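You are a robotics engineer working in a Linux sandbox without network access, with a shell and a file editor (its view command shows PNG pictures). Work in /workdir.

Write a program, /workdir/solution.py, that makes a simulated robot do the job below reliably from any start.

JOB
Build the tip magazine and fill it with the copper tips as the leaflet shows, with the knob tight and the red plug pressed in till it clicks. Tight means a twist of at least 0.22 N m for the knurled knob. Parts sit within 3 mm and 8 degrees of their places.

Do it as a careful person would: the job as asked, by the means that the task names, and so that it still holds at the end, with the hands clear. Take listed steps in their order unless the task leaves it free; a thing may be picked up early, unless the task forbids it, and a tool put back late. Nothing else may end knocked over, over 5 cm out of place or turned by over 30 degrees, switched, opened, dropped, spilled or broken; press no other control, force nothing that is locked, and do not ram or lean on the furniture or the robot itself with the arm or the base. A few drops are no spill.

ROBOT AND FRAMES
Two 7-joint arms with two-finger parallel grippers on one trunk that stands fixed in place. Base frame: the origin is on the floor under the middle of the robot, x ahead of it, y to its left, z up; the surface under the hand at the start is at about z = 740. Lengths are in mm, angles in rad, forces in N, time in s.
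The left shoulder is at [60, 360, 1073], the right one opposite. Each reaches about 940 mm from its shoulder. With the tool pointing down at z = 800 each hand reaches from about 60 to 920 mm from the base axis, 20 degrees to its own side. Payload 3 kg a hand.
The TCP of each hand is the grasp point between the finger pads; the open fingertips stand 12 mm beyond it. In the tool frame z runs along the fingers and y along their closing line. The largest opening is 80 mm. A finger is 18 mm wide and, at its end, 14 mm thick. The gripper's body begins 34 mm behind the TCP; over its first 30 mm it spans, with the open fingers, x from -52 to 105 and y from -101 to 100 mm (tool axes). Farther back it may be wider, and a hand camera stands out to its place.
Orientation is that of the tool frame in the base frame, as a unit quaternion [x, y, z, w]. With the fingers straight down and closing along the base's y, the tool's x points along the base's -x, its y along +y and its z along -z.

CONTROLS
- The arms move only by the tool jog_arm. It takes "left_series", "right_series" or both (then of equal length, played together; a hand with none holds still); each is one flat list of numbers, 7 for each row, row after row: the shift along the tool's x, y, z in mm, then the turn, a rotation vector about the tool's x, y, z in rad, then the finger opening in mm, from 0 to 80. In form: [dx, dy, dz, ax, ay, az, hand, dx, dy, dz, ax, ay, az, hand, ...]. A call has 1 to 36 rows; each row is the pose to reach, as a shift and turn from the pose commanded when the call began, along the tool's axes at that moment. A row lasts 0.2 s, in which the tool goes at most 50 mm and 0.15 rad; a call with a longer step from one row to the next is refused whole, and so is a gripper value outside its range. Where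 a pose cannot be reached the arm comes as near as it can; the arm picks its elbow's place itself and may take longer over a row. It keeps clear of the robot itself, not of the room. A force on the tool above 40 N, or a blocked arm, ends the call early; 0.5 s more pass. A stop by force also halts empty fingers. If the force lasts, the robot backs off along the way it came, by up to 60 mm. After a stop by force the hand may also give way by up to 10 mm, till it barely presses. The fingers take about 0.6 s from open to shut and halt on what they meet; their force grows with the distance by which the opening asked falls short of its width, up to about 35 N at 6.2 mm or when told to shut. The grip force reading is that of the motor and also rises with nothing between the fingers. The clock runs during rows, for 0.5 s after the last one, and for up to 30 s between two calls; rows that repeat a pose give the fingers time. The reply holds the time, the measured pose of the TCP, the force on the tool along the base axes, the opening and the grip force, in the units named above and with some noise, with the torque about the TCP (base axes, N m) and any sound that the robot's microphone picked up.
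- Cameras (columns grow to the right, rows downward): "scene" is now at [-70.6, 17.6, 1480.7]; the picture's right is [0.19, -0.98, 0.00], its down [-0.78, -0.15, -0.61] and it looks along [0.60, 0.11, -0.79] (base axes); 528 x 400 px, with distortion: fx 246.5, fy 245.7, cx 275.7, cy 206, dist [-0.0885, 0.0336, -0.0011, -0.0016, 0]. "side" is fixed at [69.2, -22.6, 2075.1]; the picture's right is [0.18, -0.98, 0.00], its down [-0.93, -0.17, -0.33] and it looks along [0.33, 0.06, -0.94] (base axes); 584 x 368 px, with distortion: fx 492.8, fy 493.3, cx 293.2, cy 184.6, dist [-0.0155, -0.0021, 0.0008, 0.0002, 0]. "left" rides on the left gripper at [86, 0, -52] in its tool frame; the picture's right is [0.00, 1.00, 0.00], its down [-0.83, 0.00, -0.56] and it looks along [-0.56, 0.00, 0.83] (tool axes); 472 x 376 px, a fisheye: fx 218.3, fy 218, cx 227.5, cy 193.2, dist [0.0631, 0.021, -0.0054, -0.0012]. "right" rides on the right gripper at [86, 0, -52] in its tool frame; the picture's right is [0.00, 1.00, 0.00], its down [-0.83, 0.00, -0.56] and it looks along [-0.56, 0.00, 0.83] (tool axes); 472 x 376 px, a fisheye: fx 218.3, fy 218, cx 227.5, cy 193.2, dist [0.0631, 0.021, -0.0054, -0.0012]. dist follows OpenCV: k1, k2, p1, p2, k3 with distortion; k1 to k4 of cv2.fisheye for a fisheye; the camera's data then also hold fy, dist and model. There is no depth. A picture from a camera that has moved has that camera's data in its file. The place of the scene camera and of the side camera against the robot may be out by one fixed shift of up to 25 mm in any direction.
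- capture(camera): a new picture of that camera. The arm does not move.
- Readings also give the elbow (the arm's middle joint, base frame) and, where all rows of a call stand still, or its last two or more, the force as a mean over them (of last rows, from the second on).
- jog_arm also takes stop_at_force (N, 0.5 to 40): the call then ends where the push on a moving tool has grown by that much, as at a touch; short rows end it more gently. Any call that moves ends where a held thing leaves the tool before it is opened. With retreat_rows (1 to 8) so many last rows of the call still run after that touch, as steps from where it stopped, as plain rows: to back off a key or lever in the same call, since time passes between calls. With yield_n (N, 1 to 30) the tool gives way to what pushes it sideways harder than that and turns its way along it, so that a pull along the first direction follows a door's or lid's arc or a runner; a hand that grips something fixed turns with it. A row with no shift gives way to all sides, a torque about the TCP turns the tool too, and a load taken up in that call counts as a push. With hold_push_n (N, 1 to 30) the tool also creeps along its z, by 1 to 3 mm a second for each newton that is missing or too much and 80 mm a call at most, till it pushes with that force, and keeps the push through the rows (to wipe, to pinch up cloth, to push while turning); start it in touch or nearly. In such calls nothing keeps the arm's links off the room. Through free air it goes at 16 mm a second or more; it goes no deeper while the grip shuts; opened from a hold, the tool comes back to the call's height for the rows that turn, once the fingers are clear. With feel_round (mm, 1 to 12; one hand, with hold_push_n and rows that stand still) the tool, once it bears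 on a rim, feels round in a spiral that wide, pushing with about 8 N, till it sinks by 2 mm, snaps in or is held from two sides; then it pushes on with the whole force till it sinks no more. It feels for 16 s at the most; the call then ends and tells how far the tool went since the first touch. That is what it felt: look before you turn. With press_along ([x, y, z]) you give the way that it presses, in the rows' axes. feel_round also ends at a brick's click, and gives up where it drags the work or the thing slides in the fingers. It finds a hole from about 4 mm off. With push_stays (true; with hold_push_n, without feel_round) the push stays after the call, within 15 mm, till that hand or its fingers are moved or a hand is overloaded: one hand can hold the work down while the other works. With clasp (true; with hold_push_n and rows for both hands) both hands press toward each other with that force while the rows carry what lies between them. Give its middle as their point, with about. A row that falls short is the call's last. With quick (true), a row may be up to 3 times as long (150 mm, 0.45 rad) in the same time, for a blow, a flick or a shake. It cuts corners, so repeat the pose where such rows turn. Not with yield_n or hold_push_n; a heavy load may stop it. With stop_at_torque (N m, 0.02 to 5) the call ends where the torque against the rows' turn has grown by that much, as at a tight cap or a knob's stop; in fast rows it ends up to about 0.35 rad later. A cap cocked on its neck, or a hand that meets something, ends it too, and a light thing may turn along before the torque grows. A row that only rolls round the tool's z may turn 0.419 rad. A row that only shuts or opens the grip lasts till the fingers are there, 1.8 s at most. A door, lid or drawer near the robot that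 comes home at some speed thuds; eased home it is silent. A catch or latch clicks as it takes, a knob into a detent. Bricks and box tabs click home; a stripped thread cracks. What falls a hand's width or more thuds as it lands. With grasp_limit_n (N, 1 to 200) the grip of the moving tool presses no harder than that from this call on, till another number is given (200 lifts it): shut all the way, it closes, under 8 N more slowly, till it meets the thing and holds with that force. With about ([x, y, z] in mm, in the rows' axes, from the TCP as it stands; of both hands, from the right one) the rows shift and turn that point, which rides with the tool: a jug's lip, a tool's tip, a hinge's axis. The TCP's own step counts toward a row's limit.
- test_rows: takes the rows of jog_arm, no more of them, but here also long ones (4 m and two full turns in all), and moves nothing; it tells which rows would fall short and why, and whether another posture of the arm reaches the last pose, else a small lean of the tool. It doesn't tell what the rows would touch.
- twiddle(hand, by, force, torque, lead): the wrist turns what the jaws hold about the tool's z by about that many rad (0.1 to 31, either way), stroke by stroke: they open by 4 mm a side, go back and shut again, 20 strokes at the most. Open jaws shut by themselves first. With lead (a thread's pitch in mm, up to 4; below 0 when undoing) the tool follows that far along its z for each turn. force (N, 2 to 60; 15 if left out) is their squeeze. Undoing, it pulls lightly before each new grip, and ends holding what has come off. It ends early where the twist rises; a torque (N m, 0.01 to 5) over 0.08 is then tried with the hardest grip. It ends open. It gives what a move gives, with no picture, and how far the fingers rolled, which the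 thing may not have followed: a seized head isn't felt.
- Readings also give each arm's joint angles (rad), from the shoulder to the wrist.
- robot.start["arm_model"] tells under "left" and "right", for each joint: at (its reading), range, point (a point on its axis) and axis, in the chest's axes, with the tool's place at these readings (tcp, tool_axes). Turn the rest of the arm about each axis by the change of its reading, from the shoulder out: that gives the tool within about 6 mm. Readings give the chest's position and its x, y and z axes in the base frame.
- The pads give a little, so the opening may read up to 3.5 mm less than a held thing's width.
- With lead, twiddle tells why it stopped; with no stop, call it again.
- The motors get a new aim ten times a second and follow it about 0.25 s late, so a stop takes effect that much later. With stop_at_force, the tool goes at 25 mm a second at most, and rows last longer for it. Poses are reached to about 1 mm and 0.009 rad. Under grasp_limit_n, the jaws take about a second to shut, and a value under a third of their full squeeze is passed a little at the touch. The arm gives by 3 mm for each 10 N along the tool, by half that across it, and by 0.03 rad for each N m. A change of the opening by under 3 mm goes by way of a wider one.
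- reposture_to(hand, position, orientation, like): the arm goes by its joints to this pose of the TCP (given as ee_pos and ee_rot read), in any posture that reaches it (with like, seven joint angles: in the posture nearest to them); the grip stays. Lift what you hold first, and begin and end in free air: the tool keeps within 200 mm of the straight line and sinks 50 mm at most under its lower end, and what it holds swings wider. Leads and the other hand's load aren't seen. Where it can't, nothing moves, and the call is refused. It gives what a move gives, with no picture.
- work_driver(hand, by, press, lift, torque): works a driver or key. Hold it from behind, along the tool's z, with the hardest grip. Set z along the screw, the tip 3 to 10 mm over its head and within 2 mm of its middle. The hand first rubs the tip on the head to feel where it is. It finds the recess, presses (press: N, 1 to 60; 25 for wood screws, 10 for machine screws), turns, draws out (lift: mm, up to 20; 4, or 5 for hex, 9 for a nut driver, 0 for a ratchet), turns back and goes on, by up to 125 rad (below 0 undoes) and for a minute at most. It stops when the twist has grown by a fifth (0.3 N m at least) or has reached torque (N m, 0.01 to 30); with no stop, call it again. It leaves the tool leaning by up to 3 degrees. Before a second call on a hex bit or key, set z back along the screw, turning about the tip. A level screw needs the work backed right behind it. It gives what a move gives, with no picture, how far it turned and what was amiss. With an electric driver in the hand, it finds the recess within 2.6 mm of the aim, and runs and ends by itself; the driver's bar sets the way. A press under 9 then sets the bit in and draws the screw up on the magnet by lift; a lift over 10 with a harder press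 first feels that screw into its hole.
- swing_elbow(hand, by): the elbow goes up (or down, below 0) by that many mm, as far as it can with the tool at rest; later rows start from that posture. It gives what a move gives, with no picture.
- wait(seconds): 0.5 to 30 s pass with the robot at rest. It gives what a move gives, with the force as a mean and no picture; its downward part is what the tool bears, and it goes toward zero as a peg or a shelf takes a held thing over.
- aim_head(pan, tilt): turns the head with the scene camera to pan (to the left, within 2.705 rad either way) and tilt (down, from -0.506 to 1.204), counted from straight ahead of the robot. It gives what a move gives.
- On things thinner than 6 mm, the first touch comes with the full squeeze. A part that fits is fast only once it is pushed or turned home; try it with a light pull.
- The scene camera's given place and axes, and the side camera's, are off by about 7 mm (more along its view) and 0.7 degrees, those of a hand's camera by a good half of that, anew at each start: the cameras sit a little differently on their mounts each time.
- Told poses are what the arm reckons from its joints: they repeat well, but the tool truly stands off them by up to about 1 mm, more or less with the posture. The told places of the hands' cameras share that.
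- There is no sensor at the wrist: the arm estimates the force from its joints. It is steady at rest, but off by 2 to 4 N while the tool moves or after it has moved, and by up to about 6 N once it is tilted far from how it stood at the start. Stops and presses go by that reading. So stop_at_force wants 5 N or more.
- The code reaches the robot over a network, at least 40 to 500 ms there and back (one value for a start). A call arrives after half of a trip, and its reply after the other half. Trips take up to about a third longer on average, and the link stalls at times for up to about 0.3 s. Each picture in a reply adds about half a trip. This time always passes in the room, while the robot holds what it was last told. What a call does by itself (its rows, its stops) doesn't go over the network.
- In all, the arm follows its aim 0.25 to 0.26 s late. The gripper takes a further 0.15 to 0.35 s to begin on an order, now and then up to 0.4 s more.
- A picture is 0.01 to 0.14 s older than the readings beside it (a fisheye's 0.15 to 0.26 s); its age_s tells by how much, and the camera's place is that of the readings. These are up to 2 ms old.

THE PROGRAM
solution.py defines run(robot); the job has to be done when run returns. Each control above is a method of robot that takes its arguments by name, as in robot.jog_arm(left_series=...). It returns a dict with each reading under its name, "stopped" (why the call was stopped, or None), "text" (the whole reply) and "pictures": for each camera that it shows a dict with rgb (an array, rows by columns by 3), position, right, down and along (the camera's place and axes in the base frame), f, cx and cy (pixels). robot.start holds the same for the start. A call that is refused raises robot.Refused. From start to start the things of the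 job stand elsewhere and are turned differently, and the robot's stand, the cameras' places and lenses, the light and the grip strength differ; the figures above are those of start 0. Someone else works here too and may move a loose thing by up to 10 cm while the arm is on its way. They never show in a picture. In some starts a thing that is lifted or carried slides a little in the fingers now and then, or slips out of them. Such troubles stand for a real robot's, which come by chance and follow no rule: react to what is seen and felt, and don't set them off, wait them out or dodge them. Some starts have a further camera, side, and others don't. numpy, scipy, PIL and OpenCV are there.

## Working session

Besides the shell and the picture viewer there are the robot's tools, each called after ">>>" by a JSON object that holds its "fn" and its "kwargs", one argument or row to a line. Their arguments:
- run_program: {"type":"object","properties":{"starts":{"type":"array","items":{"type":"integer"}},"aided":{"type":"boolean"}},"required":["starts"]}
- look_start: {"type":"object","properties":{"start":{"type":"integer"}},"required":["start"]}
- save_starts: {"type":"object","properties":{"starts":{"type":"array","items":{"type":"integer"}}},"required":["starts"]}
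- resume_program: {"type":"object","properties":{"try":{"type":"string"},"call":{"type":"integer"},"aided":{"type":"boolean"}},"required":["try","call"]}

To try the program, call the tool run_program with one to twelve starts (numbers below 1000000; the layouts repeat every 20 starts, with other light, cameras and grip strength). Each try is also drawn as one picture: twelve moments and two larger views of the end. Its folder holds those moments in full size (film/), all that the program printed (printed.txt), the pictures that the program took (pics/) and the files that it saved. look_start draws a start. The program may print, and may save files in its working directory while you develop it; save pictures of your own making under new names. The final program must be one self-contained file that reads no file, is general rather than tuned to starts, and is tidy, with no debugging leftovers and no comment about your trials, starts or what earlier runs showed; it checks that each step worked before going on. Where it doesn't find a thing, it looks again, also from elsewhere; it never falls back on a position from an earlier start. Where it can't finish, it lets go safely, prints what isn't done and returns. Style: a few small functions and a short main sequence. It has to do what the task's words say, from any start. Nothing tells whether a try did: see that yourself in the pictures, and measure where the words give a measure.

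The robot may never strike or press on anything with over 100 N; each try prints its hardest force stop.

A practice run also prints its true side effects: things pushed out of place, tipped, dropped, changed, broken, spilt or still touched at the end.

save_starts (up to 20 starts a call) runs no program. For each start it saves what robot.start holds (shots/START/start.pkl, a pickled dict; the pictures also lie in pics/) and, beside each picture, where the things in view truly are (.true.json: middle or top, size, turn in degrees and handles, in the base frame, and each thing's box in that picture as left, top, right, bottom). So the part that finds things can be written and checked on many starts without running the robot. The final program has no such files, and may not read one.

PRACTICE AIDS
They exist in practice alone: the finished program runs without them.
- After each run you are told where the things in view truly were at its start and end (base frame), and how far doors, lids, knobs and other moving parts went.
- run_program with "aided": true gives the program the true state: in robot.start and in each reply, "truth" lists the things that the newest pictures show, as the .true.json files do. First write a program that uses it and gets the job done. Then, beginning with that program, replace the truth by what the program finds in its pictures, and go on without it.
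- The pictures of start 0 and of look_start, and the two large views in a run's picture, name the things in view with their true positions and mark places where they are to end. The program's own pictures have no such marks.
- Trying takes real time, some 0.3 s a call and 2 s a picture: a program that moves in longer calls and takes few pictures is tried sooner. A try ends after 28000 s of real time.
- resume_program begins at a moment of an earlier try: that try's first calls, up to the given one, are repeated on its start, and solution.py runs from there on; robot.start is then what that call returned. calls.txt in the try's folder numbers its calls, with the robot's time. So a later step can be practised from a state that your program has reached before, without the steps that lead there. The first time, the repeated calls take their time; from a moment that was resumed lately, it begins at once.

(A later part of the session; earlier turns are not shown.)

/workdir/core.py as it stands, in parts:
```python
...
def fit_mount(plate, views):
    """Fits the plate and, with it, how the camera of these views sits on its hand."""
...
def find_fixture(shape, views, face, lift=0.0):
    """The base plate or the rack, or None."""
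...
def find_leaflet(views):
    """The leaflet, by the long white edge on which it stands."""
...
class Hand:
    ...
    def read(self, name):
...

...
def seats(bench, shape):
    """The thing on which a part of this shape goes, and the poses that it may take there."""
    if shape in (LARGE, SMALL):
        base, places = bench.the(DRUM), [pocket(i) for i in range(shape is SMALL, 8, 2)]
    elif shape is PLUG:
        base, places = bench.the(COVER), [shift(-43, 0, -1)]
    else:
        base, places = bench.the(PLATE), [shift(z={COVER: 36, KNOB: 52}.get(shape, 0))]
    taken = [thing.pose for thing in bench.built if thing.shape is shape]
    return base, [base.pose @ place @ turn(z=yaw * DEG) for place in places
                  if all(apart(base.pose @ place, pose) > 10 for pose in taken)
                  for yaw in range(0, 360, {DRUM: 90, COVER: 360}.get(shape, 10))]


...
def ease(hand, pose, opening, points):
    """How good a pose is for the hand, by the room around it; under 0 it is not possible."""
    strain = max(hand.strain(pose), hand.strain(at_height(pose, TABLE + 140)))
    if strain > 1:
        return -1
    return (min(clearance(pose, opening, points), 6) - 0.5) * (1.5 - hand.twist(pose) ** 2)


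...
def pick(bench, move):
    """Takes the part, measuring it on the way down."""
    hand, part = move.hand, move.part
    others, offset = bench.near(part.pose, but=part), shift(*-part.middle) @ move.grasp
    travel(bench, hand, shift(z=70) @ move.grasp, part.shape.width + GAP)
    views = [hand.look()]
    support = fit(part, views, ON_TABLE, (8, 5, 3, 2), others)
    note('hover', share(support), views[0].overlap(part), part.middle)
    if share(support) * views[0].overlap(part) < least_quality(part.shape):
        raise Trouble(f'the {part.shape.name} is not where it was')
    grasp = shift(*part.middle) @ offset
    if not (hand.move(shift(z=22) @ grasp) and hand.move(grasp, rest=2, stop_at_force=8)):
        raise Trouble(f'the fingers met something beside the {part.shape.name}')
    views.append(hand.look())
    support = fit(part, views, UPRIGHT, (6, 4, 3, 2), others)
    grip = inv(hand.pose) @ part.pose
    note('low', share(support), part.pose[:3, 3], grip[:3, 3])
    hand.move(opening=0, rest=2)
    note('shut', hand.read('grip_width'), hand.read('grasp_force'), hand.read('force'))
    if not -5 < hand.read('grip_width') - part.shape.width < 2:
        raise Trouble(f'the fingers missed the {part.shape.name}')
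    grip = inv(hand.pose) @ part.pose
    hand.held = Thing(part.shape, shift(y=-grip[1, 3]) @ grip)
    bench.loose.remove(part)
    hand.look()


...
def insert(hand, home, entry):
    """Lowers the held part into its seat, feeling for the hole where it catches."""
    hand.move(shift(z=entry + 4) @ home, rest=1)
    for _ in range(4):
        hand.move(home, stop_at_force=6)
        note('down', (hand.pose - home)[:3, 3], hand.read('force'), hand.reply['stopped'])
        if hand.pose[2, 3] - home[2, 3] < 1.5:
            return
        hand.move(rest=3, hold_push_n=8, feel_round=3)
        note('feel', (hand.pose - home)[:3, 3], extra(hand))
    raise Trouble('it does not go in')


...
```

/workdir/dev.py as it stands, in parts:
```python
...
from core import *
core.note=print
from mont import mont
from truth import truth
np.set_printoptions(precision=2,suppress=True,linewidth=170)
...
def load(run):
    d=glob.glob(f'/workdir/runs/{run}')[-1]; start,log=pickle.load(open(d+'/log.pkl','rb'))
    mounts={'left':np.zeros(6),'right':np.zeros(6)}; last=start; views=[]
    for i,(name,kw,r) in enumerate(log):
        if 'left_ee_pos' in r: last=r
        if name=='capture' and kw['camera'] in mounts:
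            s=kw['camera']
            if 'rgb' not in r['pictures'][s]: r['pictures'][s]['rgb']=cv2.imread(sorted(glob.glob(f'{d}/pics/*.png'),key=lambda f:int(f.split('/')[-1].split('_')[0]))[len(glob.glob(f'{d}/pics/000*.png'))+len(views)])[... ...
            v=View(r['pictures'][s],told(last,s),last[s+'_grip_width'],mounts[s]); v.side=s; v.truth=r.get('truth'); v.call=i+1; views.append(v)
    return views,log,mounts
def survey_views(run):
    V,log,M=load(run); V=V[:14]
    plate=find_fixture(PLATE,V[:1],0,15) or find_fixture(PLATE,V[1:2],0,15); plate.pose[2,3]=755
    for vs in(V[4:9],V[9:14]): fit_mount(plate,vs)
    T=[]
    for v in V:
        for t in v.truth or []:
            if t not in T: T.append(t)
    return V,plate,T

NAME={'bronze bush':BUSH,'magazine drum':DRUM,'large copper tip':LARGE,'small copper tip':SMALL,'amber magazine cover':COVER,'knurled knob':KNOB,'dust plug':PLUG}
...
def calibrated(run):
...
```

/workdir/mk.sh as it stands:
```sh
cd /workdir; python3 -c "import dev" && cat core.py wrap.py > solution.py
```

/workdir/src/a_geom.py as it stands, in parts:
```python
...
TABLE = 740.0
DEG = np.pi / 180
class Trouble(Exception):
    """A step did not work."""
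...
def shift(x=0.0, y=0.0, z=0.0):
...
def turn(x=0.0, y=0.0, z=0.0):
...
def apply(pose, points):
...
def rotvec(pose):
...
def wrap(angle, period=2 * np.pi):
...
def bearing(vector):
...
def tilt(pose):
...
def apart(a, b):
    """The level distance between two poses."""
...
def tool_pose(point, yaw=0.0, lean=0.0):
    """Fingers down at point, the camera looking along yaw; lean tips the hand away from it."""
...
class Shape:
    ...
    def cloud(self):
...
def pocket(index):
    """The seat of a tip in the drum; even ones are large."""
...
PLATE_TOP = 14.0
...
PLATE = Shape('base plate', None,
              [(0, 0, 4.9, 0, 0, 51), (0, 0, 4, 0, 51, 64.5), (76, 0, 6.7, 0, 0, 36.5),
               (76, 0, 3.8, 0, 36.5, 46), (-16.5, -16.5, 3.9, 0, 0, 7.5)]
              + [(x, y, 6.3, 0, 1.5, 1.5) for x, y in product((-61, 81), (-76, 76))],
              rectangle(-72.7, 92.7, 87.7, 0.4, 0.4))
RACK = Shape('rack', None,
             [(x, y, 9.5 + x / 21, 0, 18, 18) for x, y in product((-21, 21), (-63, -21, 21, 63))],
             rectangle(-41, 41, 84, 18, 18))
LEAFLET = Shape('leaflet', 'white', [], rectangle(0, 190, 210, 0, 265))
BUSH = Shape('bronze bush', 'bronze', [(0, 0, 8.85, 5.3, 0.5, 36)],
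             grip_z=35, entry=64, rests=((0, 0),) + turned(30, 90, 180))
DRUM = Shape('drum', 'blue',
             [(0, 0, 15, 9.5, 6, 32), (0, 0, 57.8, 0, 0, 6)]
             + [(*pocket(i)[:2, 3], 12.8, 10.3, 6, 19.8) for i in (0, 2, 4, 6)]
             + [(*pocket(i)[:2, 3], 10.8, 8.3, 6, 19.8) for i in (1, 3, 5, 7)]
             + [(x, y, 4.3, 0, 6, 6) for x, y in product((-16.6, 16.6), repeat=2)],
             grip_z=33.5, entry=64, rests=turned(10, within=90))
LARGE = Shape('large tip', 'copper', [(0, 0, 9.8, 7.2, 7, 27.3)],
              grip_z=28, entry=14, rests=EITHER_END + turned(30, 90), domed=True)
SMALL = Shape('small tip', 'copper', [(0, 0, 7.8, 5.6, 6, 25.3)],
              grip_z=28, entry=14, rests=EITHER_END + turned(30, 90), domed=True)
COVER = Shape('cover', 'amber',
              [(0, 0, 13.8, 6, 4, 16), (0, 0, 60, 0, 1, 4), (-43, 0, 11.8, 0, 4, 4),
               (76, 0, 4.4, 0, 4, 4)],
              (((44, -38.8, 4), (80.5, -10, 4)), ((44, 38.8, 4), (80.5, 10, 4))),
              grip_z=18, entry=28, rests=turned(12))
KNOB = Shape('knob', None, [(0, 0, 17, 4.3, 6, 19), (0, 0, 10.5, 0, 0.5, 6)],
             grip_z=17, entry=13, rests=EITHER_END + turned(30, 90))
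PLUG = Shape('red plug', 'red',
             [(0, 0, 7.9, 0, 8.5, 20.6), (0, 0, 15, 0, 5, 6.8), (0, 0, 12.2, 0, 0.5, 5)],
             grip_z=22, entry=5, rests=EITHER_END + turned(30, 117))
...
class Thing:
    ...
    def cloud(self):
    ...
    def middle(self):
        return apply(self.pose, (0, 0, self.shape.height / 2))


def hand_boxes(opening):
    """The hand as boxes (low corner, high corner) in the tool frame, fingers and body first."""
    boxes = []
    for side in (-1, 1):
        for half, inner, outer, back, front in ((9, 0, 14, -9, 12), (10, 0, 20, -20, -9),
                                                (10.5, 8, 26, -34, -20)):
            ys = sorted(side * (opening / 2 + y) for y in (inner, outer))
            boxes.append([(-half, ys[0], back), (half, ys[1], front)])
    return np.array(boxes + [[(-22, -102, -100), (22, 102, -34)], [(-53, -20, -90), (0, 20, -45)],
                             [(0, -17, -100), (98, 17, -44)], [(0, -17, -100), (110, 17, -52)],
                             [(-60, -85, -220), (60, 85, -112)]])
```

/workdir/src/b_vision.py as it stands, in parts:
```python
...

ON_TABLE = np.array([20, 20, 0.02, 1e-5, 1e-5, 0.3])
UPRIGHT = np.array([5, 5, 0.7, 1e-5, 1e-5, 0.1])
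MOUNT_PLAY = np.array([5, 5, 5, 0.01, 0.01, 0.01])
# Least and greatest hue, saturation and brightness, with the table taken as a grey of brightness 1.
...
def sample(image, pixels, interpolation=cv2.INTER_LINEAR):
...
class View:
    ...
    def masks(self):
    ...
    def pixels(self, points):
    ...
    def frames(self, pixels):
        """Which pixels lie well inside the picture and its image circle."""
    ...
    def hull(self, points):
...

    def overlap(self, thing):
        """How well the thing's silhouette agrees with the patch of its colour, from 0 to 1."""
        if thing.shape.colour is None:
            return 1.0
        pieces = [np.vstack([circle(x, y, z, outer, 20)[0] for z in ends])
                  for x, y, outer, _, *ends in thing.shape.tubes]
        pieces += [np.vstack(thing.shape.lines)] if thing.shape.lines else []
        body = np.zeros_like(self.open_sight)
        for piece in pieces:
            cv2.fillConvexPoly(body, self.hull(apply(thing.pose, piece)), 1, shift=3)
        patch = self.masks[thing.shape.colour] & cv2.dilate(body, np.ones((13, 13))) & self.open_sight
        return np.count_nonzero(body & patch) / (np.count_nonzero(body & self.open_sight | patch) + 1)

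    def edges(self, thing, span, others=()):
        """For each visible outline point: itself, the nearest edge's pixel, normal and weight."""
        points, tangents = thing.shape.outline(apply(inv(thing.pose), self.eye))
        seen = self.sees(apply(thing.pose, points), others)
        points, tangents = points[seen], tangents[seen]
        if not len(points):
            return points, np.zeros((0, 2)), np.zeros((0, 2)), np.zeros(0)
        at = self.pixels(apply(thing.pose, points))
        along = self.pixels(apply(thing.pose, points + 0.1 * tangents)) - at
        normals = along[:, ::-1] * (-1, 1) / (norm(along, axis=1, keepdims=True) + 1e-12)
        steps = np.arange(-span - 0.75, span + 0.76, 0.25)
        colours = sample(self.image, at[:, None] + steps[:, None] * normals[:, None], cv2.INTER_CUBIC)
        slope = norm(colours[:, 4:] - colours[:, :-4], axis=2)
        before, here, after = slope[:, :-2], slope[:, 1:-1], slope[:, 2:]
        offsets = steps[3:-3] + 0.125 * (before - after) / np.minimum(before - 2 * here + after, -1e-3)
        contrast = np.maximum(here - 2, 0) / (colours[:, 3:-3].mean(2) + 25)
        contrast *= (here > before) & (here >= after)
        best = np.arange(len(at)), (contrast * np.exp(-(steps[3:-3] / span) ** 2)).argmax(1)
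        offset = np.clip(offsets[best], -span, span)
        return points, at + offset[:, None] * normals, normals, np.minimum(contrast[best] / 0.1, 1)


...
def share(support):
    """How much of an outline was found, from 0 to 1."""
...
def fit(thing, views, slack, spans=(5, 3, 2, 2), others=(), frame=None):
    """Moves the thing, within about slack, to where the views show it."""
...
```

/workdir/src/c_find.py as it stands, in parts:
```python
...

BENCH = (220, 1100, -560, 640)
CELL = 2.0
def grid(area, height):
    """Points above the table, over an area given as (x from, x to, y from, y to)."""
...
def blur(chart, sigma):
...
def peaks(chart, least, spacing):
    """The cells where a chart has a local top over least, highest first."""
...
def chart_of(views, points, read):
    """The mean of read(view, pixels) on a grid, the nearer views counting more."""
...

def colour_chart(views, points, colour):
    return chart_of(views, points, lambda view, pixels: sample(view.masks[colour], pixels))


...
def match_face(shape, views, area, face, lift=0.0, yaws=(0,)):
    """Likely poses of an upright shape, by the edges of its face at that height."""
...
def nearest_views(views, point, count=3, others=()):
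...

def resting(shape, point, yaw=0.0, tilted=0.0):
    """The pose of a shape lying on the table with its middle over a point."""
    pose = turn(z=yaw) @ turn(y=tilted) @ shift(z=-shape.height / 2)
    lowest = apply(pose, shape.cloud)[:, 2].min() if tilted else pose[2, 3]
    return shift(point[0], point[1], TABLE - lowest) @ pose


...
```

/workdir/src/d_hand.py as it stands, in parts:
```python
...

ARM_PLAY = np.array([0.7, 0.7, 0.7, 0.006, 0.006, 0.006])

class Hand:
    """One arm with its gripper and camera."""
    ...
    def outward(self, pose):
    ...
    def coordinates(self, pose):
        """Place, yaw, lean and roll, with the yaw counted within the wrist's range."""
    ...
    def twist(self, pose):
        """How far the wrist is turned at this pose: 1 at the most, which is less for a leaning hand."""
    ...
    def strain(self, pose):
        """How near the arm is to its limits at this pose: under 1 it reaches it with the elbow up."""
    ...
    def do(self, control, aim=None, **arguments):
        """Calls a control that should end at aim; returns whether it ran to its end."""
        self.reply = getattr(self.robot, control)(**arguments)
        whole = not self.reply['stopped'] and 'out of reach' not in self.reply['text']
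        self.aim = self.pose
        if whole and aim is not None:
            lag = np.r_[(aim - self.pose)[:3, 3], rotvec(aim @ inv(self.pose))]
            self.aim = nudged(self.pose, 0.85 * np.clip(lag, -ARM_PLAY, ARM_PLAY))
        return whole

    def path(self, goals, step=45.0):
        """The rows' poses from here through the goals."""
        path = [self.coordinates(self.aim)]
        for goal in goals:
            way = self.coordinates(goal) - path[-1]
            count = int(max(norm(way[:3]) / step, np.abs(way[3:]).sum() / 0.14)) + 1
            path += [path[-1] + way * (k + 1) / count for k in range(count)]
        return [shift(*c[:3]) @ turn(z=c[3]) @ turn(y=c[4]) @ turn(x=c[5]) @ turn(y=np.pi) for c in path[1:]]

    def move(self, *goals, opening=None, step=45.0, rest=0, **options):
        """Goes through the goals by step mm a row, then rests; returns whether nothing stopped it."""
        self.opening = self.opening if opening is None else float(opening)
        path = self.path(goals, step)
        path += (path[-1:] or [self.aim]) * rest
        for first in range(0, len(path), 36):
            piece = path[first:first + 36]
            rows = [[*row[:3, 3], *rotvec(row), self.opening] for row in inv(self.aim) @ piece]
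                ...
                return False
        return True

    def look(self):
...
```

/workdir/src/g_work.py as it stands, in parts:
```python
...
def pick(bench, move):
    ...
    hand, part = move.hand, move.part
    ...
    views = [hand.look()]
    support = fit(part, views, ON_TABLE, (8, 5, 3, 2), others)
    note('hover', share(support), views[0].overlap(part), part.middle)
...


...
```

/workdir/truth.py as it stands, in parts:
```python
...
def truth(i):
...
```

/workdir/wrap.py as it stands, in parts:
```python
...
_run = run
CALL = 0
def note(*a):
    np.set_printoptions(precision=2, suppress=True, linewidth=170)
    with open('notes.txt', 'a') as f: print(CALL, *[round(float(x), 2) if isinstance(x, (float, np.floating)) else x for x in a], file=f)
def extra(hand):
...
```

View /workdir/v/a.png

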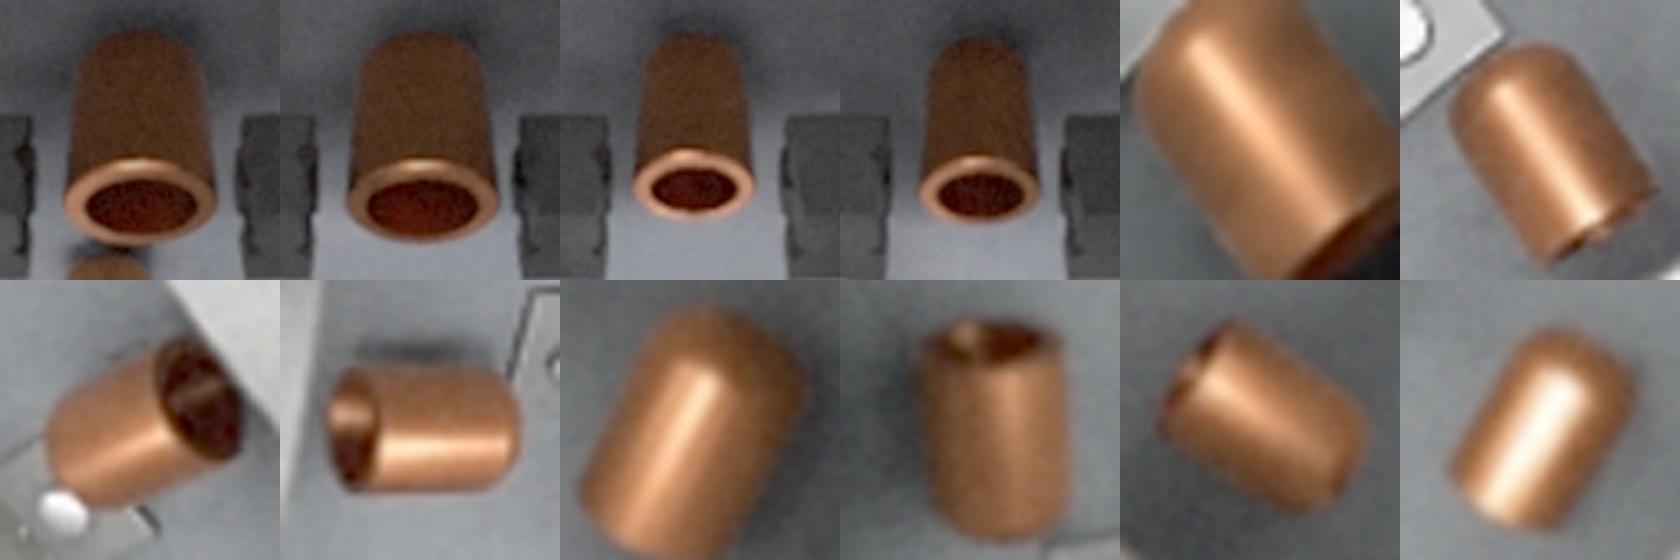

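```bash
cd /workdir; python3 - <<'E'
s=open('src/b_vision.py').read()
s=s.replace('''ON_TABLE = np.array([20, 20, 0.02, 1e-5, 1e-5, 0.3])
UPRIGHT = np.array([5, 5, 0.7, 1e-5, 1e-5, 0.1])
''','''# How far a fit may shift (x, y, z) and turn (about x, y, z) what it fits.
SLIDING = np.array([20, 20, 0.02, 1e-5, 1e-5, 0.3])
LEVEL = np.array([5, 5, 0.7, 1e-5, 1e-5, 0.1])
ANYHOW = np.array([10, 10, 6, 0.2, 0.2, 0.3])
IN_FINGERS = np.array([1, 0.7, 2, 0.02, 0.1, 0.04])
''')
a=s.index("    def overlap(self, thing)"); b=s.index("    def edges(")
s=s[:a]+'''    def silhouette(self, thing):
        body = np.zeros_like(self.open_sight)
        for piece in thing.shape.pieces:
            cv2.fillConvexPoly(body, self.hull(apply(thing.pose, piece)), 1, shift=3)
        return body

    def patch(self, colour, others=()):
        """The pixels of a colour, less those that the others of that colour account for."""
        patch = self.masks[colour] & self.open_sight
        for other in others:
            if other.shape.colour == colour and self.frames(self.pixels(other.middle)):
                patch &= 1 - cv2.dilate(self.silhouette(other), None)
        return patch

    def overlap(self, thing, patch):
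        """How well the thing's silhouette agrees with the patch near it, from 0 to 1."""
        body = self.silhouette(thing)
        patch = patch & cv2.dilate(body, np.ones((13, 13)))
        return np.count_nonzero(body & patch) / (np.count_nonzero(body & self.open_sight | patch) + 1)

'''+s[b:]
s=s.replace("ON_TABLE","SLIDING")
open('src/b_vision.py','w').write(s)

s=open('src/c_find.py').read()
s=s.replace("BENCH = (220, 1100, -560, 640)","WORKSPACE = (220, 1100, -560, 640)").replace("BENCH","WORKSPACE").replace("ON_TABLE","SLIDING")
s=s.replace('''def colour_chart(views, points, colour):
    return chart_of(views, points, lambda view, pixels: sample(view.masks[colour], pixels))''','''def colour_chart(views, points, colour, others=()):
    return chart_of(views, points, lambda view, pixels: sample(view.patch(colour, others), pixels))''')
s=s[:s.index("def resting(")]+'''def resting(shape, point, yaw, tilted):
    """A part that rests on a level surface with its middle over a point of it."""
    pose = turn(z=yaw) @ turn(y=tilted) @ shift(z=-shape.height / 2)
    lowest = apply(pose, shape.cloud)[:, 2].min() if tilted else pose[2, 3]
    return Thing(shape, shift(*point) @ shift(z=-lowest) @ pose)


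def guesses_at(shape, point):
    """Every way in which a part that looks like this shape may rest on a point."""
    return [resting(like, point, yaw * DEG, tilted * DEG)
            for like in ((LARGE, SMALL) if shape.domed else (shape,)) for yaw, tilted in like.rests]


def identify(guesses, views, others=(), slack=SLIDING):
    """Fits the guesses to the views and returns the one that they bear out best."""
    colour = guesses[0].shape.colour
    patches = [(view, view.patch(colour, others)) for view in views if colour]

    def weigh(thing, spans):
        support = fit(thing, views, slack, spans, others)
        overlap = np.mean([view.overlap(thing, patch) for view, patch in patches] or 1)
        thing.quality = share(support) * overlap
        return (support * overlap - 0.7 * thing.least_quality).sum()

    best = max(sorted(guesses, key=lambda thing: -weigh(thing, (6, 3)))[:4],
               key=lambda thing: weigh(thing, (3, 2, 2)))
    if best.shape is BUSH and tilt(best.pose) > 120 * DEG:
        best.pose = best.pose @ shift(z=BUSH.height) @ turn(y=np.pi)
    return best


def find_parts(shape, views, area, others, floor=0.0):
    """What looks like this shape and rests about floor above the table, the clearest first."""
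    if shape.colour:
        points = grid(area, floor + 0.4 * shape.height)
        disc = cv2.getStructuringElement(cv2.MORPH_ELLIPSE, (round(shape.radius / CELL) * 2 + 1,) * 2)
        chart = cv2.filter2D(colour_chart(views, points, shape.colour, others), -1, disc / disc.sum())
        places = [points[cell] for cell in peaks(blur(chart, 3), 0.25, 1.3 * shape.radius)[:20]]
    else:
        places = [pose[:3, 3] + (0, 0, 8) for pose in match_face(shape, views, area, shape.height, floor)]
    found = []
    for place in places:
        close = [other for other in others if norm(other.middle - place) < 130]
        if near := nearest_views(views, place + (0, 0, 8), others=close):
            guesses = guesses_at(shape, (*place[:2], TABLE + floor))
            found.append(identify(guesses, near, close, ANYHOW if floor else SLIDING))
    return sorted(found, key=lambda thing: -thing.quality)


'''
open('src/c_find.py','w').write(s)

s=open('src/a_geom.py').read()
s=s.replace('''        return apply(self.pose, (0, 0, self.shape.height / 2))
''','''        return apply(self.pose, (0, 0, self.shape.height / 2))

    @property
    def foot(self):
        """The point under its middle, at the height of its lowest point."""
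        return np.r_[self.middle[:2], min(self.cloud[:, 2].min(), self.pose[2, 3])]

    @property
    def upright(self):
        return tilt(self.pose) < 30 * DEG

    @property
    def least_quality(self):
        """The quality from which on it counts as seen."""
        return 0.3 if self.shape.colour else 0.52
''')
open('src/a_geom.py','w').write(s)
E
sed -i 's/find_fixture(PLATE,V\[:1\],0,15) or find_fixture(PLATE,V\[1:2\],0,15); plate.pose\[2,3\]=755/find_fixture(PLATE,V[:1],0,14) or find_fixture(PLATE,V[1:2],0,14); plate.pose[2,3]=754/' dev.py
sed -i 's/^IN_FINGERS.*$//' src/g_work.py
cat > t_dome.py <<'E'
from dev import *
import dataclasses
sets={LARGE:[],SMALL:[]}
V,log,plate=calibrated('007_start0'); C={v.call:v for v in V}
for l in open(f'runs/007_start0/notes.txt'):
    w=l.split()
    if w[1]=='plan': sh=LARGE if 'large' in l else SMALL if 'small' in l else None
    if w[1]=='hover': hv=C[int(w[0])]
    if w[1]=='low' and sh:
        p=[float(x) for x in l.split('[')[1].split(']')[0].split()]
        sets[sh].append((shift(p[0],p[1],740),[hv,C[int(w[0])]]))
ly=[]
for run,p in (('005_start1',(537,58,740)),('005_start10',(577,-46,740))):
    V,pl,T=survey_views(run); vs=nearest_views(V,np.array(p),4); t=identify(guesses_at(LARGE,p),vs); print(t.shape.name,t.quality,t.pose[:3,2]); ly+=[(t.pose,[v]) for v in vs]
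for sh,S in ((LARGE,sets[LARGE]),(LARGE,ly),(SMALL,sets[SMALL])):
    for f in (5,6,7,7.6,8.5):
        tb=list(sh.tubes[0]); tb[4]=f
        if f>tb[2]: continue
        s2=dataclasses.replace(sh,tubes=[tuple(tb)]); o=[]
        for P,vs in S:
            t=Thing(s2,P); q=share(fit(t,vs,LEVEL)); P1=t.pose; fit(t,vs[-1:],IN_FINGERS,frame=vs[-1].tool); d=inv(vs[-1].tool)@t.pose@inv(P1)@vs[-1].tool
            o.append([q,P1[2,3]-P[2,3],*d[[0,2],3],rotvec(d)[1]/DEG])
        print(sh.name,f,np.mean(o,0))
E
python3 t_dome.py
```

```text
large tip 0.6061707452163666 [0.06 1.   0.  ]
large tip 0.6609120167978826 [1.   0.08 0.  ]
large tip 5 [ 0.73  0.09 -0.6   0.28 -2.7 ]
large tip 6 [ 0.77  0.12 -0.38  0.18 -1.74]
large tip 7 [ 0.8   0.18 -0.17  0.1  -0.77]
large tip 7.6 [ 0.81  0.2  -0.04 -0.01 -0.21]
large tip 8.5 [ 0.8   0.27  0.11 -0.12  0.55]
large tip 5 [ 0.69 -0.2   0.11  0.93 -0.1 ]
large tip 6 [ 0.72 -0.18  0.1   0.88 -0.06]
large tip 7 [ 0.74 -0.13  0.08  0.63 -0.02]
large tip 7.6 [ 0.75 -0.1   0.08  0.54 -0.09]
large tip 8.5 [ 0.75 -0.04  0.04  0.27 -0.13]
small tip 5 [ 0.73  0.14 -0.26  0.27 -2.8 ]
small tip 6 [ 0.76  0.22 -0.06  0.12 -1.67]
small tip 7 [ 0.78  0.29  0.1  -0.07 -0.47]
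small tip 7.6 [ 0.76  0.34  0.23 -0.15  0.11]
```

```bash
cd /workdir; sed -i 's/\[(0, 0, 9.8, 7.2, 7, 27.3)\]/[(0, 0, 9.8, 7.2, 7.9, 27.3)]/; s/\[(0, 0, 7.8, 5.6, 6, 25.3)\]/[(0, 0, 7.8, 5.6, 7, 25.3)]/' src/a_geom.py
cat > src/e_bench.py <<'E'
# ---------------------------------------------------------------- the bench

ORDER = [BUSH, DRUM] + [LARGE] * 4 + [SMALL] * 4 + [COVER, KNOB, PLUG]


class Bench:
    """The two hands and all that is known to be on the bench."""

    def __init__(self, robot):
        self.hands = [Hand(robot, 'left'), Hand(robot, 'right')]
        self.fixed, self.built, self.loose = [], [], []

    def things(self, but=None):
        return [thing for thing in self.fixed + self.built + self.loose if thing is not but]

    def the(self, shape):
        return next(thing for thing in self.things() if thing.shape is shape)

    def near(self, thing):
        return [other for other in self.things(thing) if other.shape.tubes and apart(other.pose, thing.pose) < 130]

    def cloud(self, but=None):
        return np.vstack([thing.cloud for thing in self.things(but)])

    def missing(self, shape):
        return ORDER.count(shape) - sum(thing.shape is shape for thing in self.things())


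def clearance(pose, boxes, points):
    """How far the boxes, given in the frame of the pose, stay from the points."""
    local = apply(inv(pose), points[norm(points - apply(pose, (0, 0, -70)), axis=1) < 190])[:, None]
    return np.maximum(boxes[:, 0] - local, local - boxes[:, 1]).max(2).min(initial=99)


def headroom(pose):
    """How far the lowest corner of the hand is above the table."""
    return (hand_boxes(20) * pose[2, :3]).min(1).sum(1).min() + pose[2, 3] - TABLE


def raised(pose, height):
    """The pose, at least this high above the table."""
    return shift(z=max(0, TABLE + height - pose[2, 3])) @ pose


def park(hand):
    home = tool_pose((400, hand.sign * 540, TABLE + 260))
    if apart(hand.aim, home) > 20:
        hand.move(raised(hand.aim, 200), home)


def travel(bench, hand, goal, opening=None):
    """Goes up, across just above everything and down to the goal, with the other hand out of the way."""
    park(next(other for other in bench.hands if other is not hand))
    points, boxes = bench.cloud(), hand_boxes(hand.read('grip_width'))
    if hand.held:
        boxes = np.vstack([boxes, [[hand.held.cloud.min(0), hand.held.cloud.max(0)]]])
    for height in range(70, 340, 15):
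        up, over = raised(hand.aim, height), raised(goal, height)
        if all(clearance(pose, boxes, points) > 18 for pose in hand.path(up, [over], 20)):
            break
    if not hand.move(up, up, over, over, goal, opening=opening, step=22 if hand.held else 45, rest=2):
        raise Trouble('the hand was stopped on its way')


def is_room_for(bench, thing):
    """Whether a part can be where it seems to be: on the bench, before the leaflet, in no other thing."""
    x, y, _ = apply(inv(bench.the(LEAFLET).pose), thing.middle)
    if x > 0 and abs(y) < 210 + x / 2 or thing.foot[2] < TABLE - 4:
        return False
    if thing.foot[2] > TABLE + 4:
        return all(norm(other.middle - thing.middle) > 13 for other in bench.near(thing)
                   if {other.shape, thing.shape} != {BUSH, DRUM})
    return norm(bench.cloud()[:, :2] - thing.middle[:2], axis=1).min() > 5 and all(
        norm(other.middle - thing.middle) > other.shape.radius for other in bench.near(thing))


def take_stock(bench, views, floors=(0,)):
    """Looks for the missing parts at these heights; returns whether all are accounted for."""
    x, y = bench.the(PLATE).pose[:2, 3]
    for shapes in ((DRUM,), (COVER,), (BUSH,), (LARGE, SMALL), (PLUG,), (KNOB,)):
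        others, found = [thing for thing in bench.things() if thing.shape.tubes], []
        for floor in floors if any(map(bench.missing, shapes)) else ():
            found += find_parts(shapes[0], views, (x - 350, x + 370, y - 620, y + 620), others, floor)
        for thing in sorted(found, key=lambda thing: -thing.quality):
            if thing.quality > thing.least_quality and bench.missing(thing.shape) and is_room_for(bench, thing):
                bench.loose.append(thing)
                note('found', thing)
    note('stock', floors, [s.name for s in set(ORDER) if bench.missing(s)])
    return not any(map(bench.missing, ORDER))


def look_over(bench, round_number):
    """Pictures of the whole bench from high up; each round takes them from other places."""
    x, y, yaw, lean = ((520, 230, 0, 20), (430, 240, -80, 0), (620, 260, 40, 0), (600, 230, -150, 0))[round_number]
    views = []
    for hand in sorted(bench.hands, key=lambda hand: hand.sign * hand.aim[1, 3]):
        goal = tool_pose((x, 50 + hand.sign * y, TABLE + 270), hand.sign * yaw * DEG, lean * DEG)
        hand.move(raised(hand.aim, 270), goal, opening=80, rest=2)
        views.append(hand.look())
    return views


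def look_around(bench, point, turns=((20, 170), (-80, 170), (-175, 200))):
    """Pictures of a point from several sides."""
    hand = min(bench.hands, key=lambda hand: norm(point - hand.shoulder))
    way, views = point - hand.shoulder, []
    x, y, _ = hand.shoulder + way * min(1, 760 / norm(way[:2]))
    for yaw, height in turns:
        travel(bench, hand, tool_pose((x, y, TABLE + height), bearing(way) + hand.sign * yaw * DEG), 80)
        views.append(hand.look())
    return views


def search(bench, *points):
    """Looks for the missing parts near the points, then on top of things, then everywhere."""
    views = []
    for point in points:
        views += look_around(bench, point)
        if take_stock(bench, views) or take_stock(bench, views, (8, 18, 34, 54, 72)):
            return
    for round_number in range(4):
        views += look_over(bench, round_number)
        if take_stock(bench, views):
            return


def calibrate(bench, hand):
    """Finds how the camera sits on the hand from pictures of the plate, and returns them."""
    plate, views = bench.the(PLATE), []
    for yaw, height in ((75, 160), (-5, 125), (-85, 160), (-165, 125), (-165, 200)):
        yaw = hand.outward(plate.pose) + hand.sign * yaw * DEG
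        travel(bench, hand, tool_pose(apply(plate.pose, (0, 0, height)), yaw))
        views.append(hand.look())
    if share(fit_mount(plate, views)) < 0.5:
        raise Trouble(f'the {hand.side} camera does not show the base plate clearly')
    return views


def survey(bench):
    """Finds the base plate, the things that stand in the way and the loose parts."""
    views = []
    for round_number in range(4):
        views += look_over(bench, round_number)
        plate = find_fixture(PLATE, views[-1:], 0, PLATE_TOP) or find_fixture(PLATE, views[-2:-1], 0, PLATE_TOP)
        if plate:
            break
    else:
        raise Trouble('the base plate was not found')
    plate.pose[2, 3] = TABLE + PLATE_TOP
    bench.fixed = [plate, find_leaflet(views)]
    for hand in bench.hands:
        travel(bench, hand, tool_pose((700, plate.pose[1, 3] + hand.sign * 280, TABLE + 220), 0, 5 * DEG))
        views += [hand.look()] + calibrate(bench, hand)
    bench.fixed = list(filter(None, (plate, find_leaflet(views), find_fixture(RACK, views, RACK.height))))
    if not take_stock(bench, views):
        search(bench)


E
cat > src/f_plan.py <<'E'
# ---------------------------------------------------------------- planning

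GAP = 8.0                         # how much wider than a part the fingers open to take it
FLIP = -30 * DEG, 56 * DEG        # the hand's lean before and after it turns a part over


@dataclass
class Move:
    """A hand takes a part at the grasp and puts it at the goal: on a base, or on the table."""
    hand: Hand
    part: Thing
    grasp: np.ndarray
    goal: np.ndarray
    base: Thing = None


def seats(bench, shape):
    """The thing on which a part of this shape goes, and the poses that it may take there."""
    if shape.domed:
        base, places = bench.the(DRUM), [pocket(i) for i in range(shape is SMALL, 8, 2)]
    elif shape is PLUG:
        base, places = bench.the(COVER), [shift(-43, 0, -1)]
    else:
        base, places = bench.the(PLATE), [shift(z={COVER: 36, KNOB: 52}.get(shape, 0))]
    taken = [thing.pose for thing in bench.built if thing.shape is shape]
    return base, [base.pose @ place @ turn(z=yaw * DEG) for place in places
                  if all(apart(base.pose @ place, pose) > 10 for pose in taken)
                  for yaw in range(0, 360, {DRUM: 90, COVER: 360}.get(shape, 10))]


def free_spots(bench, part, points):
    """Places on the table with room for the part, the roomiest and nearest first."""
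    spots = apply(bench.the(PLATE).pose, list(product(range(-260, 101, 30), range(-450, 451, 30), [-PLATE_TOP])))
    room = KDTree(points[:, :2]).query(spots[:, :2])[0]
    order = np.argsort(0.15 * norm(spots - part.middle, axis=1) - np.minimum(room, 120))
    return spots[order[room[order] > part.shape.radius + 35]]


def width_at(part, grasp):
    """How wide the part is between the fingers."""
    return part.shape.width if part.upright else np.ptp(apply(inv(grasp), part.cloud)[:, 1])


def grasps(part, lean):
    """The tool poses of this lean at which the part can be gripped."""
    shape, axis = part.shape, bearing(-part.pose[:, 2])
    yaws = np.arange(0, 360, 10) * DEG
    lying = not part.upright and tilt(part.pose) < 150 * DEG
    fingertips = apply(part.pose, (0, 0, shape.grip_z - 12)) if part.upright else part.middle - (0, 0, 7)
    fingertips[2] = max(fingertips[2], part.foot[2] + 2.5)
    point, behind = fingertips + (0, 0, 12 * np.cos(lean) - 9 * np.sin(lean)), 0
    if lean == FLIP[0]:
        yaws, behind = ([axis], shape.height / 2 - 2) if lying else (yaws, 5)
    elif lying:
        yaws = [axis + (quarter + off) * DEG for quarter in range(0, 360, 90) for off in (0, -18, 18)]
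    return [tool_pose(point - apply(turn(z=yaw), (behind, 0, 0)), yaw, lean) for yaw in yaws]


def ease(hand, pose, opening, points):
    """How good a pose is for the hand, by the room around it; under 0 it is not possible."""
    if hand.strain(pose) > 1 or hand.strain(raised(pose, 130)) > 1:
        return -1
    return (min(clearance(pose, hand_boxes(opening), points), 6) - 0.5) * (1.5 - hand.twist(pose) ** 2)


def easy_grasps(hand, part, lean, points):
    """The possible grasps of this lean, the easiest first."""
    def score(grasp):
        width = width_at(part, grasp)
        return ease(hand, grasp, width + GAP, points) / width ** 3

    scored = sorted(((score(grasp), grasp) for grasp in grasps(part, lean)), key=lambda pair: -pair[0])
    return [grasp for value, grasp in scored if value > 0]


def put_on(spot, held, yaw, lean):
    """The tool's pose when it sets a held part, given in the tool frame, down on a spot."""
    pose = tool_pose(spot, yaw, lean)
    return shift(z=max(TABLE - Thing(held.shape, pose @ held.pose).foot[2], 2.5 - headroom(pose))) @ pose


def seat_move(bench, hand, part, points):
    """Puts an upright part into a seat."""
    base, goals = seats(bench, part.shape)
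    goals = [goal for goal in goals if part.upright and norm((goal[:3, 3] - hand.shoulder)[:2]) < REACH]
    for grasp in easy_grasps(hand, part, 0, points) if goals else ():
        scores = [ease(hand, goal @ inv(part.pose) @ grasp, part.shape.width + 5, points) for goal in goals]
        if max(scores) > 0:
            nearness = [norm(goal[:3, 3] - hand.shoulder) ** -2 for goal in goals]
            return Move(hand, part, grasp, goals[np.argmax(np.multiply(scores, nearness))], base)
    return None


def flip_move(bench, hand, part, points):
    """Turns a part by a right angle: from upside down onto its side, or from there onto its foot."""
    for grasp in () if part.upright else easy_grasps(hand, part, FLIP[0], points)[:1]:
        held = Thing(part.shape, inv(grasp) @ part.pose)
        for spot in free_spots(bench, part, points):
            pose = put_on(spot, held, bearing(spot - hand.shoulder), FLIP[1])
            if ease(hand, pose, 60, points) > 8:
                return Move(hand, part, grasp, pose @ held.pose)
    return None


def shift_move(bench, hand, part, points):
    """Takes a part to a spot from which one of the hands can go on with it."""
    for lean in (0, -20 * DEG):
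        for grasp in easy_grasps(hand, part, lean, points)[:4]:
            held = Thing(part.shape, inv(grasp) @ part.pose)
            for spot, taker in product(free_spots(bench, part, points), bench.hands):
                yaw = bearing(spot - hand.shoulder)
                if not (lean or part.upright):
                    yaw = hand.coordinates(grasp)[3] + bearing(spot - taker.shoulder) - bearing(-part.pose[:, 2])
                pose = put_on(spot, held, yaw, lean)
                moved = Thing(part.shape, pose @ held.pose)
                if ease(hand, pose, 60, points) > 2.5 and is_handy(bench, taker, moved, points, lean):
                    return Move(hand, part, grasp, moved.pose)
    return None


def is_handy(bench, hand, part, points, fetched):
    """Whether the hand can go on with a part there, also if it comes to lie a little off."""
    distance = norm((part.middle - hand.shoulder)[:2])
    if part.upright:
        return distance < REACH - 40 and seat_move(bench, hand, part, points)
    return 545 < distance < 700 and (fetched or flip_move(bench, hand, part, points))


def plan(bench, parts):
    """The next move toward getting one of the parts into its seat; any that lies on another thing goes first."""
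    def nearest_hands(part):
        return sorted(bench.hands, key=lambda hand: norm(part.middle - hand.shoulder))

    def urgency(part):
        return part.foot[2] < TABLE + 4, not part.upright, norm(part.middle - nearest_hands(part)[0].shoulder)

    for part in sorted(parts, key=urgency):
        for kind, hand in product((seat_move, flip_move, shift_move), nearest_hands(part)):
            if move := kind(bench, hand, part, bench.cloud(but=part)):
                note('plan', kind.__name__, hand.side, part, '->', move.goal[:3, 3])
                return move
    return None


E
cat > src/g_work.py <<'E'
# ---------------------------------------------------------------- the work

def inspect(bench, move):
    """Looks at the part from just above it and plans anew by what is seen; returns the move and the view."""
    hand, part = move.hand, move.part
    travel(bench, hand, shift(z=65) @ move.grasp, width_at(part, move.grasp) + GAP)
    view = hand.look()
    seen = identify([Thing(part.shape, part.pose)] + guesses_at(part.shape, part.foot), [view], bench.near(part))
    note('hover', seen)
    if seen.quality < seen.least_quality or seen.shape is not part.shape:
        raise Trouble(f'the {part.shape.name} is not where it was')
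    part.pose = seen.pose
    return plan(bench, [part]), view


def pick(bench, move, view):
    """Takes the part, after measuring it once more between the fingers."""
    hand, part, width = move.hand, move.part, width_at(move.part, move.grasp)
    travel(bench, hand, shift(z=25) @ move.grasp, width + GAP)
    if not hand.move(move.grasp, rest=2, stop_at_force=6):
        raise Trouble(f'the fingers met something beside the {part.shape.name}')
    before = part.pose
    support = fit(part, [view, hand.look()], LEVEL, (6, 4, 3, 2), bench.near(part))
    note('low', share(support), (part.pose - before)[:3, 3])
    if share(support) < 0.4 or apart(part.pose, before) > 3.5:
        raise Trouble(f'the {part.shape.name} is not between the fingers')
    hand.move(opening=0, rest=2)
    note('shut', hand.read('grip_width'), width)
    if not 0.5 * width < hand.read('grip_width') < width + 3:
        raise Trouble(f'the fingers missed the {part.shape.name}')
    grip = inv(hand.pose) @ part.pose
    hand.held = Thing(part.shape, shift(y=-apply(inv(hand.pose), part.middle)[1]) @ grip)
    bench.loose.remove(part)


def measure_held(hand, view):
    """Finds how the held part lies in the fingers now, and returns it as a thing in the room."""
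    part = Thing(hand.held.shape, hand.pose @ hand.held.pose)
    part.quality = share(fit(part, [view], IN_FINGERS, (9, 6, 4, 3, 2), frame=hand.pose))
    note('held', part.quality, (inv(hand.pose) @ part.pose @ inv(hand.held.pose))[:3, 3], rotvec(inv(hand.pose) @ part.pose @ inv(hand.held.pose)) / DEG)
    hand.held.pose = inv(hand.pose) @ part.pose
    return part


def let_go(hand):
    """Opens a little and goes up; returns the part as it was left."""
    part = Thing(hand.held.shape, hand.pose @ hand.held.pose)
    hand.held = None
    if hand.opening == 0:
        hand.move(opening=hand.read('grip_width') + 6, rest=3)
    hand.move(shift(z=25) @ hand.aim, shift(z=60) @ hand.aim, step=15, rest=2)
    return part


def set_down(bench, hand, pose):
    """Sets the held part on the table with the tool at about this pose."""
    travel(bench, hand, shift(z=15) @ pose)
    measure_held(hand, hand.look())
    x, y, _, yaw, lean, _ = hand.coordinates(pose)
    hand.move(put_on((x, y, TABLE), hand.held, yaw, lean), step=3, stop_at_force=5)
    part = let_go(hand)
    note('left', part)
    tilted = min((rest[1] * DEG for rest in part.shape.rests), key=lambda t: abs(t - tilt(part.pose)))
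    bench.loose.append(resting(part.shape, (*part.middle[:2], TABLE), bearing(part.pose[:, 2 if tilted else 0]), tilted))


def aim_at_seat(bench, move, seat):
    """Brings the held part over its seat and measures both; returns the tool's pose for the part at home."""
    hand, base = move.hand, move.base
    travel(bench, hand, shift(z=hand.held.shape.entry + 14) @ base.pose @ seat @ inv(hand.held.pose))
    view = hand.look()
    part = measure_held(hand, view)
    before = base.pose
    support = fit(base, [view], LEVEL, (6, 4, 3, 2), bench.near(base) + [part])
    note('base', share(support), (base.pose - before)[:3, 3], base.pose[2, 3])
    home = base.pose @ seat @ inv(hand.held.pose)
    if part.quality < 0.35 or clearance(home, hand_boxes(part.shape.width + 4), bench.cloud()) < -1:
        raise Trouble(f'the {part.shape.name} has shifted in the fingers')
    return home


def insert(hand, home, entry):
    """Lowers the held part to home, feeling for the hole where it catches; returns whether it got there."""
    hand.move(shift(z=entry + 5) @ home, step=10, rest=1)
    for _ in range(3):
        hand.move(home, step=3, stop_at_force=6)
        note('down', (hand.pose - home)[:3, 3], hand.read('force'))
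        if hand.pose[2, 3] - home[2, 3] > 3:
            hand.move(rest=3, hold_push_n=8, feel_round=3)
            note('feel', (hand.pose - home)[:3, 3])
        if hand.pose[2, 3] - home[2, 3] < 3:
            return True
    return False


def measure_seated(bench, hand, part, base, seat):
    """Looks at a part on its base; returns how far it is from its seat, or infinity if it isn't seen."""
    views = [hand.look()]
    fit(base, views, LEVEL, others=bench.near(base) + [part])
    part.quality = share(fit(part, views, LEVEL, (8, 5, 3, 2), bench.near(part)))
    note('set', part.quality, (part.pose - base.pose @ seat)[:3, 3])
    return norm((part.pose - base.pose @ seat)[:3, 3]) if part.quality > 0.45 else np.inf


def screw_down(hand, home):
    """Turns the knob, which rests on the thread, until it is tight."""
    for _ in range(4):
        hand.do('twiddle', hand=hand.side, by=17, torque=0.4, lead=1.25)
        hand.opening = float(hand.read('grip_width'))
        note('twiddle', (hand.pose - home)[:3, 3], extra(hand))
        if hand.reply['stopped']:
            return 'torque' in hand.reply['stopped']
        hand.move(shift(z=max(0, hand.pose[2, 3] - home[2, 3] - 3)) @ hand.aim @ shift() if 0 else shift(z=-min(3, hand.aim[2, 3] - home[2, 3])) @ hand.aim)
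    return False


def press_in(hand):
    """Presses the plug down, harder each time, until it clicks."""
    for options in ({'hold_push_n': 14}, {'hold_push_n': 20, 'feel_round': 2}, {'hold_push_n': 28}):
        if 'snap' not in hand.heard:
            hand.move(rest=8, **options)
            note('push', hand.pose[:3, 3], extra(hand))
    return 'snap' in hand.heard


def seat(bench, move):
    """Puts the held part into its seat, fastens it, lets go and checks that it sits."""
    hand, shape, place = move.hand, move.part.shape, inv(move.base.pose) @ move.goal
    hand.heard = ''
    for _ in range(2):
        home = aim_at_seat(bench, move, place)
        if insert(hand, shift(z=7.5 * (shape is KNOB)) @ home, shape.entry):
            break
    else:
        raise Trouble(f'the {shape.name} does not go in')
    fast = screw_down(hand, home) if shape is KNOB else press_in(hand) if shape is PLUG else True
    let_go(hand)
    part = Thing(shape, move.base.pose @ place)
    if measure_seated(bench, hand, part, move.base, place) > 2.5 or not fast:
        raise Trouble(f'the {shape.name} does not sit fast')
    bench.built.append(part)


def free_hand(bench, hand):
    """Sets down what the hand still holds; returns whether it held anything."""
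    if hand.held and hand.read('grip_width') > 5:
        points, part = bench.cloud(), Thing(hand.held.shape, hand.pose @ hand.held.pose)
        poses = (put_on(spot, hand.held, bearing(spot - hand.shoulder), 0) for spot in free_spots(bench, part, points))
        set_down(bench, hand, next(pose for pose in poses if ease(hand, pose, 60, points) > 0))
        return True
    hand.held = None
    return False


def mount(bench, shape):
    """Gets one part of this shape into its seat, by as many moves as it takes."""
    count = len(bench.built)
    for _ in range(12):
        move = plan(bench, [part for part in bench.loose if part.shape is shape])
        if not move:
            raise Trouble(f'no {shape.name} can be taken')
        hand, part = move.hand, move.part
        try:
            move, view = inspect(bench, move)
            if move and move.hand is hand:
                pick(bench, move, view)
                if move.base:
                    seat(bench, move)
                else:
                    set_down(bench, hand, move.goal @ inv(part.pose) @ move.grasp)
        except Trouble as trouble:
            note('TROUBLE', trouble)
            place = hand.pose[:3, 3]
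            if not free_hand(bench, hand):
                bench.loose = [other for other in bench.loose if apart(other.pose, part.pose) > 60]
                search(bench, part.middle, place)
        if len(bench.built) > count:
            return
    raise Trouble(f'the {shape.name} could not be put in')


def run(robot):
    bench = Bench(robot)
    survey(bench)
    for shape in ORDER:
        mount(bench, shape)
    for hand in bench.hands:
        park(hand)
E
python3 - <<'E'
s=open('/workdir/src/d_hand.py').read()
s=s.replace('''    def path(self, goals, step=45.0):
        """The rows' poses from here through the goals."""
        path = [self.coordinates(self.aim)]''','''    def path(self, start, goals, step):
        """The rows' poses from the start through the goals."""
        path = [self.coordinates(start)]''').replace("self.path(goals, step)","self.path(self.aim, goals, step)")
s=s.replace("ARM_PLAY =","REACH = 785.0   # from the shoulder, with the fingers down\nARM_PLAY =")
s=s.replace("in the tool frame\n","in the tool frame\n        self.heard = ''\n",1)
s=s.replace("        self.aim = self.pose\n        if whole","        self.aim = self.pose\n        self.heard += str(self.reply.get('heard', ''))\n        if self.held and self.read('grip_width') < 5:\n            self.held = None\n            raise Trouble('a part slipped out of the fingers')\n        if whole")
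open('/workdir/src/d_hand.py','w').write(s)
s=open('/workdir/src/g_work.py').read()
s=s.replace("shift(z=max(0, hand.pose[2, 3] - home[2, 3] - 3)) @ hand.aim @ shift() if 0 else ","")
open('/workdir/src/g_work.py','w').write(s)
s=open('/workdir/wrap.py').read()
s=s.replace("CALL = 0\n","CALL = 0\nThing.__repr__ = lambda t: f'{t.shape.name} q{t.quality:.2f} {t.middle.round(1)} t{tilt(t.pose)/DEG:.0f}' + (f' b{bearing(t.pose[:,2])/DEG:.0f}' if tilt(t.pose) > .03 else '')\n")
open('/workdir/wrap.py','w').write(s)
s=open('/workdir/dev.py').read()
s=s.replace("core.note=print\n","core.note=print\nThing.__repr__ = lambda t: f'{t.shape.name} q{t.quality:.2f} {t.middle.round(1)} t{tilt(t.pose)/DEG:.0f}' + (f' b{bearing(t.pose[:,2])/DEG:.0f}' if tilt(t.pose) > .03 else '')\n")
open('/workdir/dev.py','w').write(s)
E
cat > t_plan.py <<'E'
from dev import *
class R: start=pickle.load(open('shots/0/start.pkl','rb'))
PL={0:(577,70),1:(577,170),3:(577,70),4:(677,20),10:(577,70),11:(677,170),8:(627,20)}
import json
def bench_of(i):
    T=truth(i); b=Bench(R); c=PL.get(i)
    if c is None: return None
    b.fixed=[Thing(PLATE,shift(*c,754)),Thing(RACK,shift(c[0]-35,c[1]-235,740)),Thing(LEAFLET,shift(c[0]+200,c[1]-50,740))]
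    for t in T:
        if t['name'] in NAME:
            sh=NAME[t['name']]; th=resting(sh,(*t['centre'][:2],740),(t['yaw']+(90 if sh is COVER else 0))*DEG,t['tilt']*DEG)
            if sh is COVER: th.pose=th.pose@shift(-12.5)
            b.loose.append(th)
    return b
if __name__=='__main__':
  for i in map(int,sys.argv[1:]):
    b=bench_of(i); out=[]; t0=time.time(); core.note=lambda *a:out.append(a[1][:2]+a[2][0].upper())
    for sh in ORDER:
        for k in range(6):
            m=plan(b,[p for p in b.loose if p.shape is sh])
            if not m: out.append('FAIL'); break
            m.part.pose=m.goal
            if m.base: b.loose.remove(m.part); b.built.append(m.part); break
            p=m.part; tl=min((r[1]*DEG for r in sh.rests),key=lambda t:abs(t-tilt(p.pose))); p.pose=resting(sh,(*p.middle[:2],740),bearing(p.pose[:,2 if tl else 0]),tl).pose
        out.append('|')
    print(i,' '.join(out),round(time.time()-t0,1))
E
python3 t_plan.py 0 1 3 4 8 10 11; sh mk.sh
```

```text
0 seL | seL | seR | seR | seR | seR | seR | seR | seL | seR | seL | seL | seR | 2.8
1 seL | seR | seL | seR | seR | shL flL seR | seR | seL | seL | seR | seL | seL | seL | 3.0
3 seL | seL | seL | seR | seL | seR | seR | seR | seR | seR | seL | seR | seL | 3.0
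4 seR | seL | seR | seR | seR | seR | seR | seR | seR | shR seR | seL | seR | seR | 3.0
8 seL | seL | seR | seR | seR | seR | seR | seR | seR | seR | seL | seR | seR | 3.0
10 seL | seL | seR | seR | seR | shR flR seR | seR | seL | seL | seR | seL | seR | seL | 2.9
11 seL | seL | seL | seL | shR seL | seL | seL | shR seL | seL | shR seL | FAIL | seL | FAIL | 7.1
```

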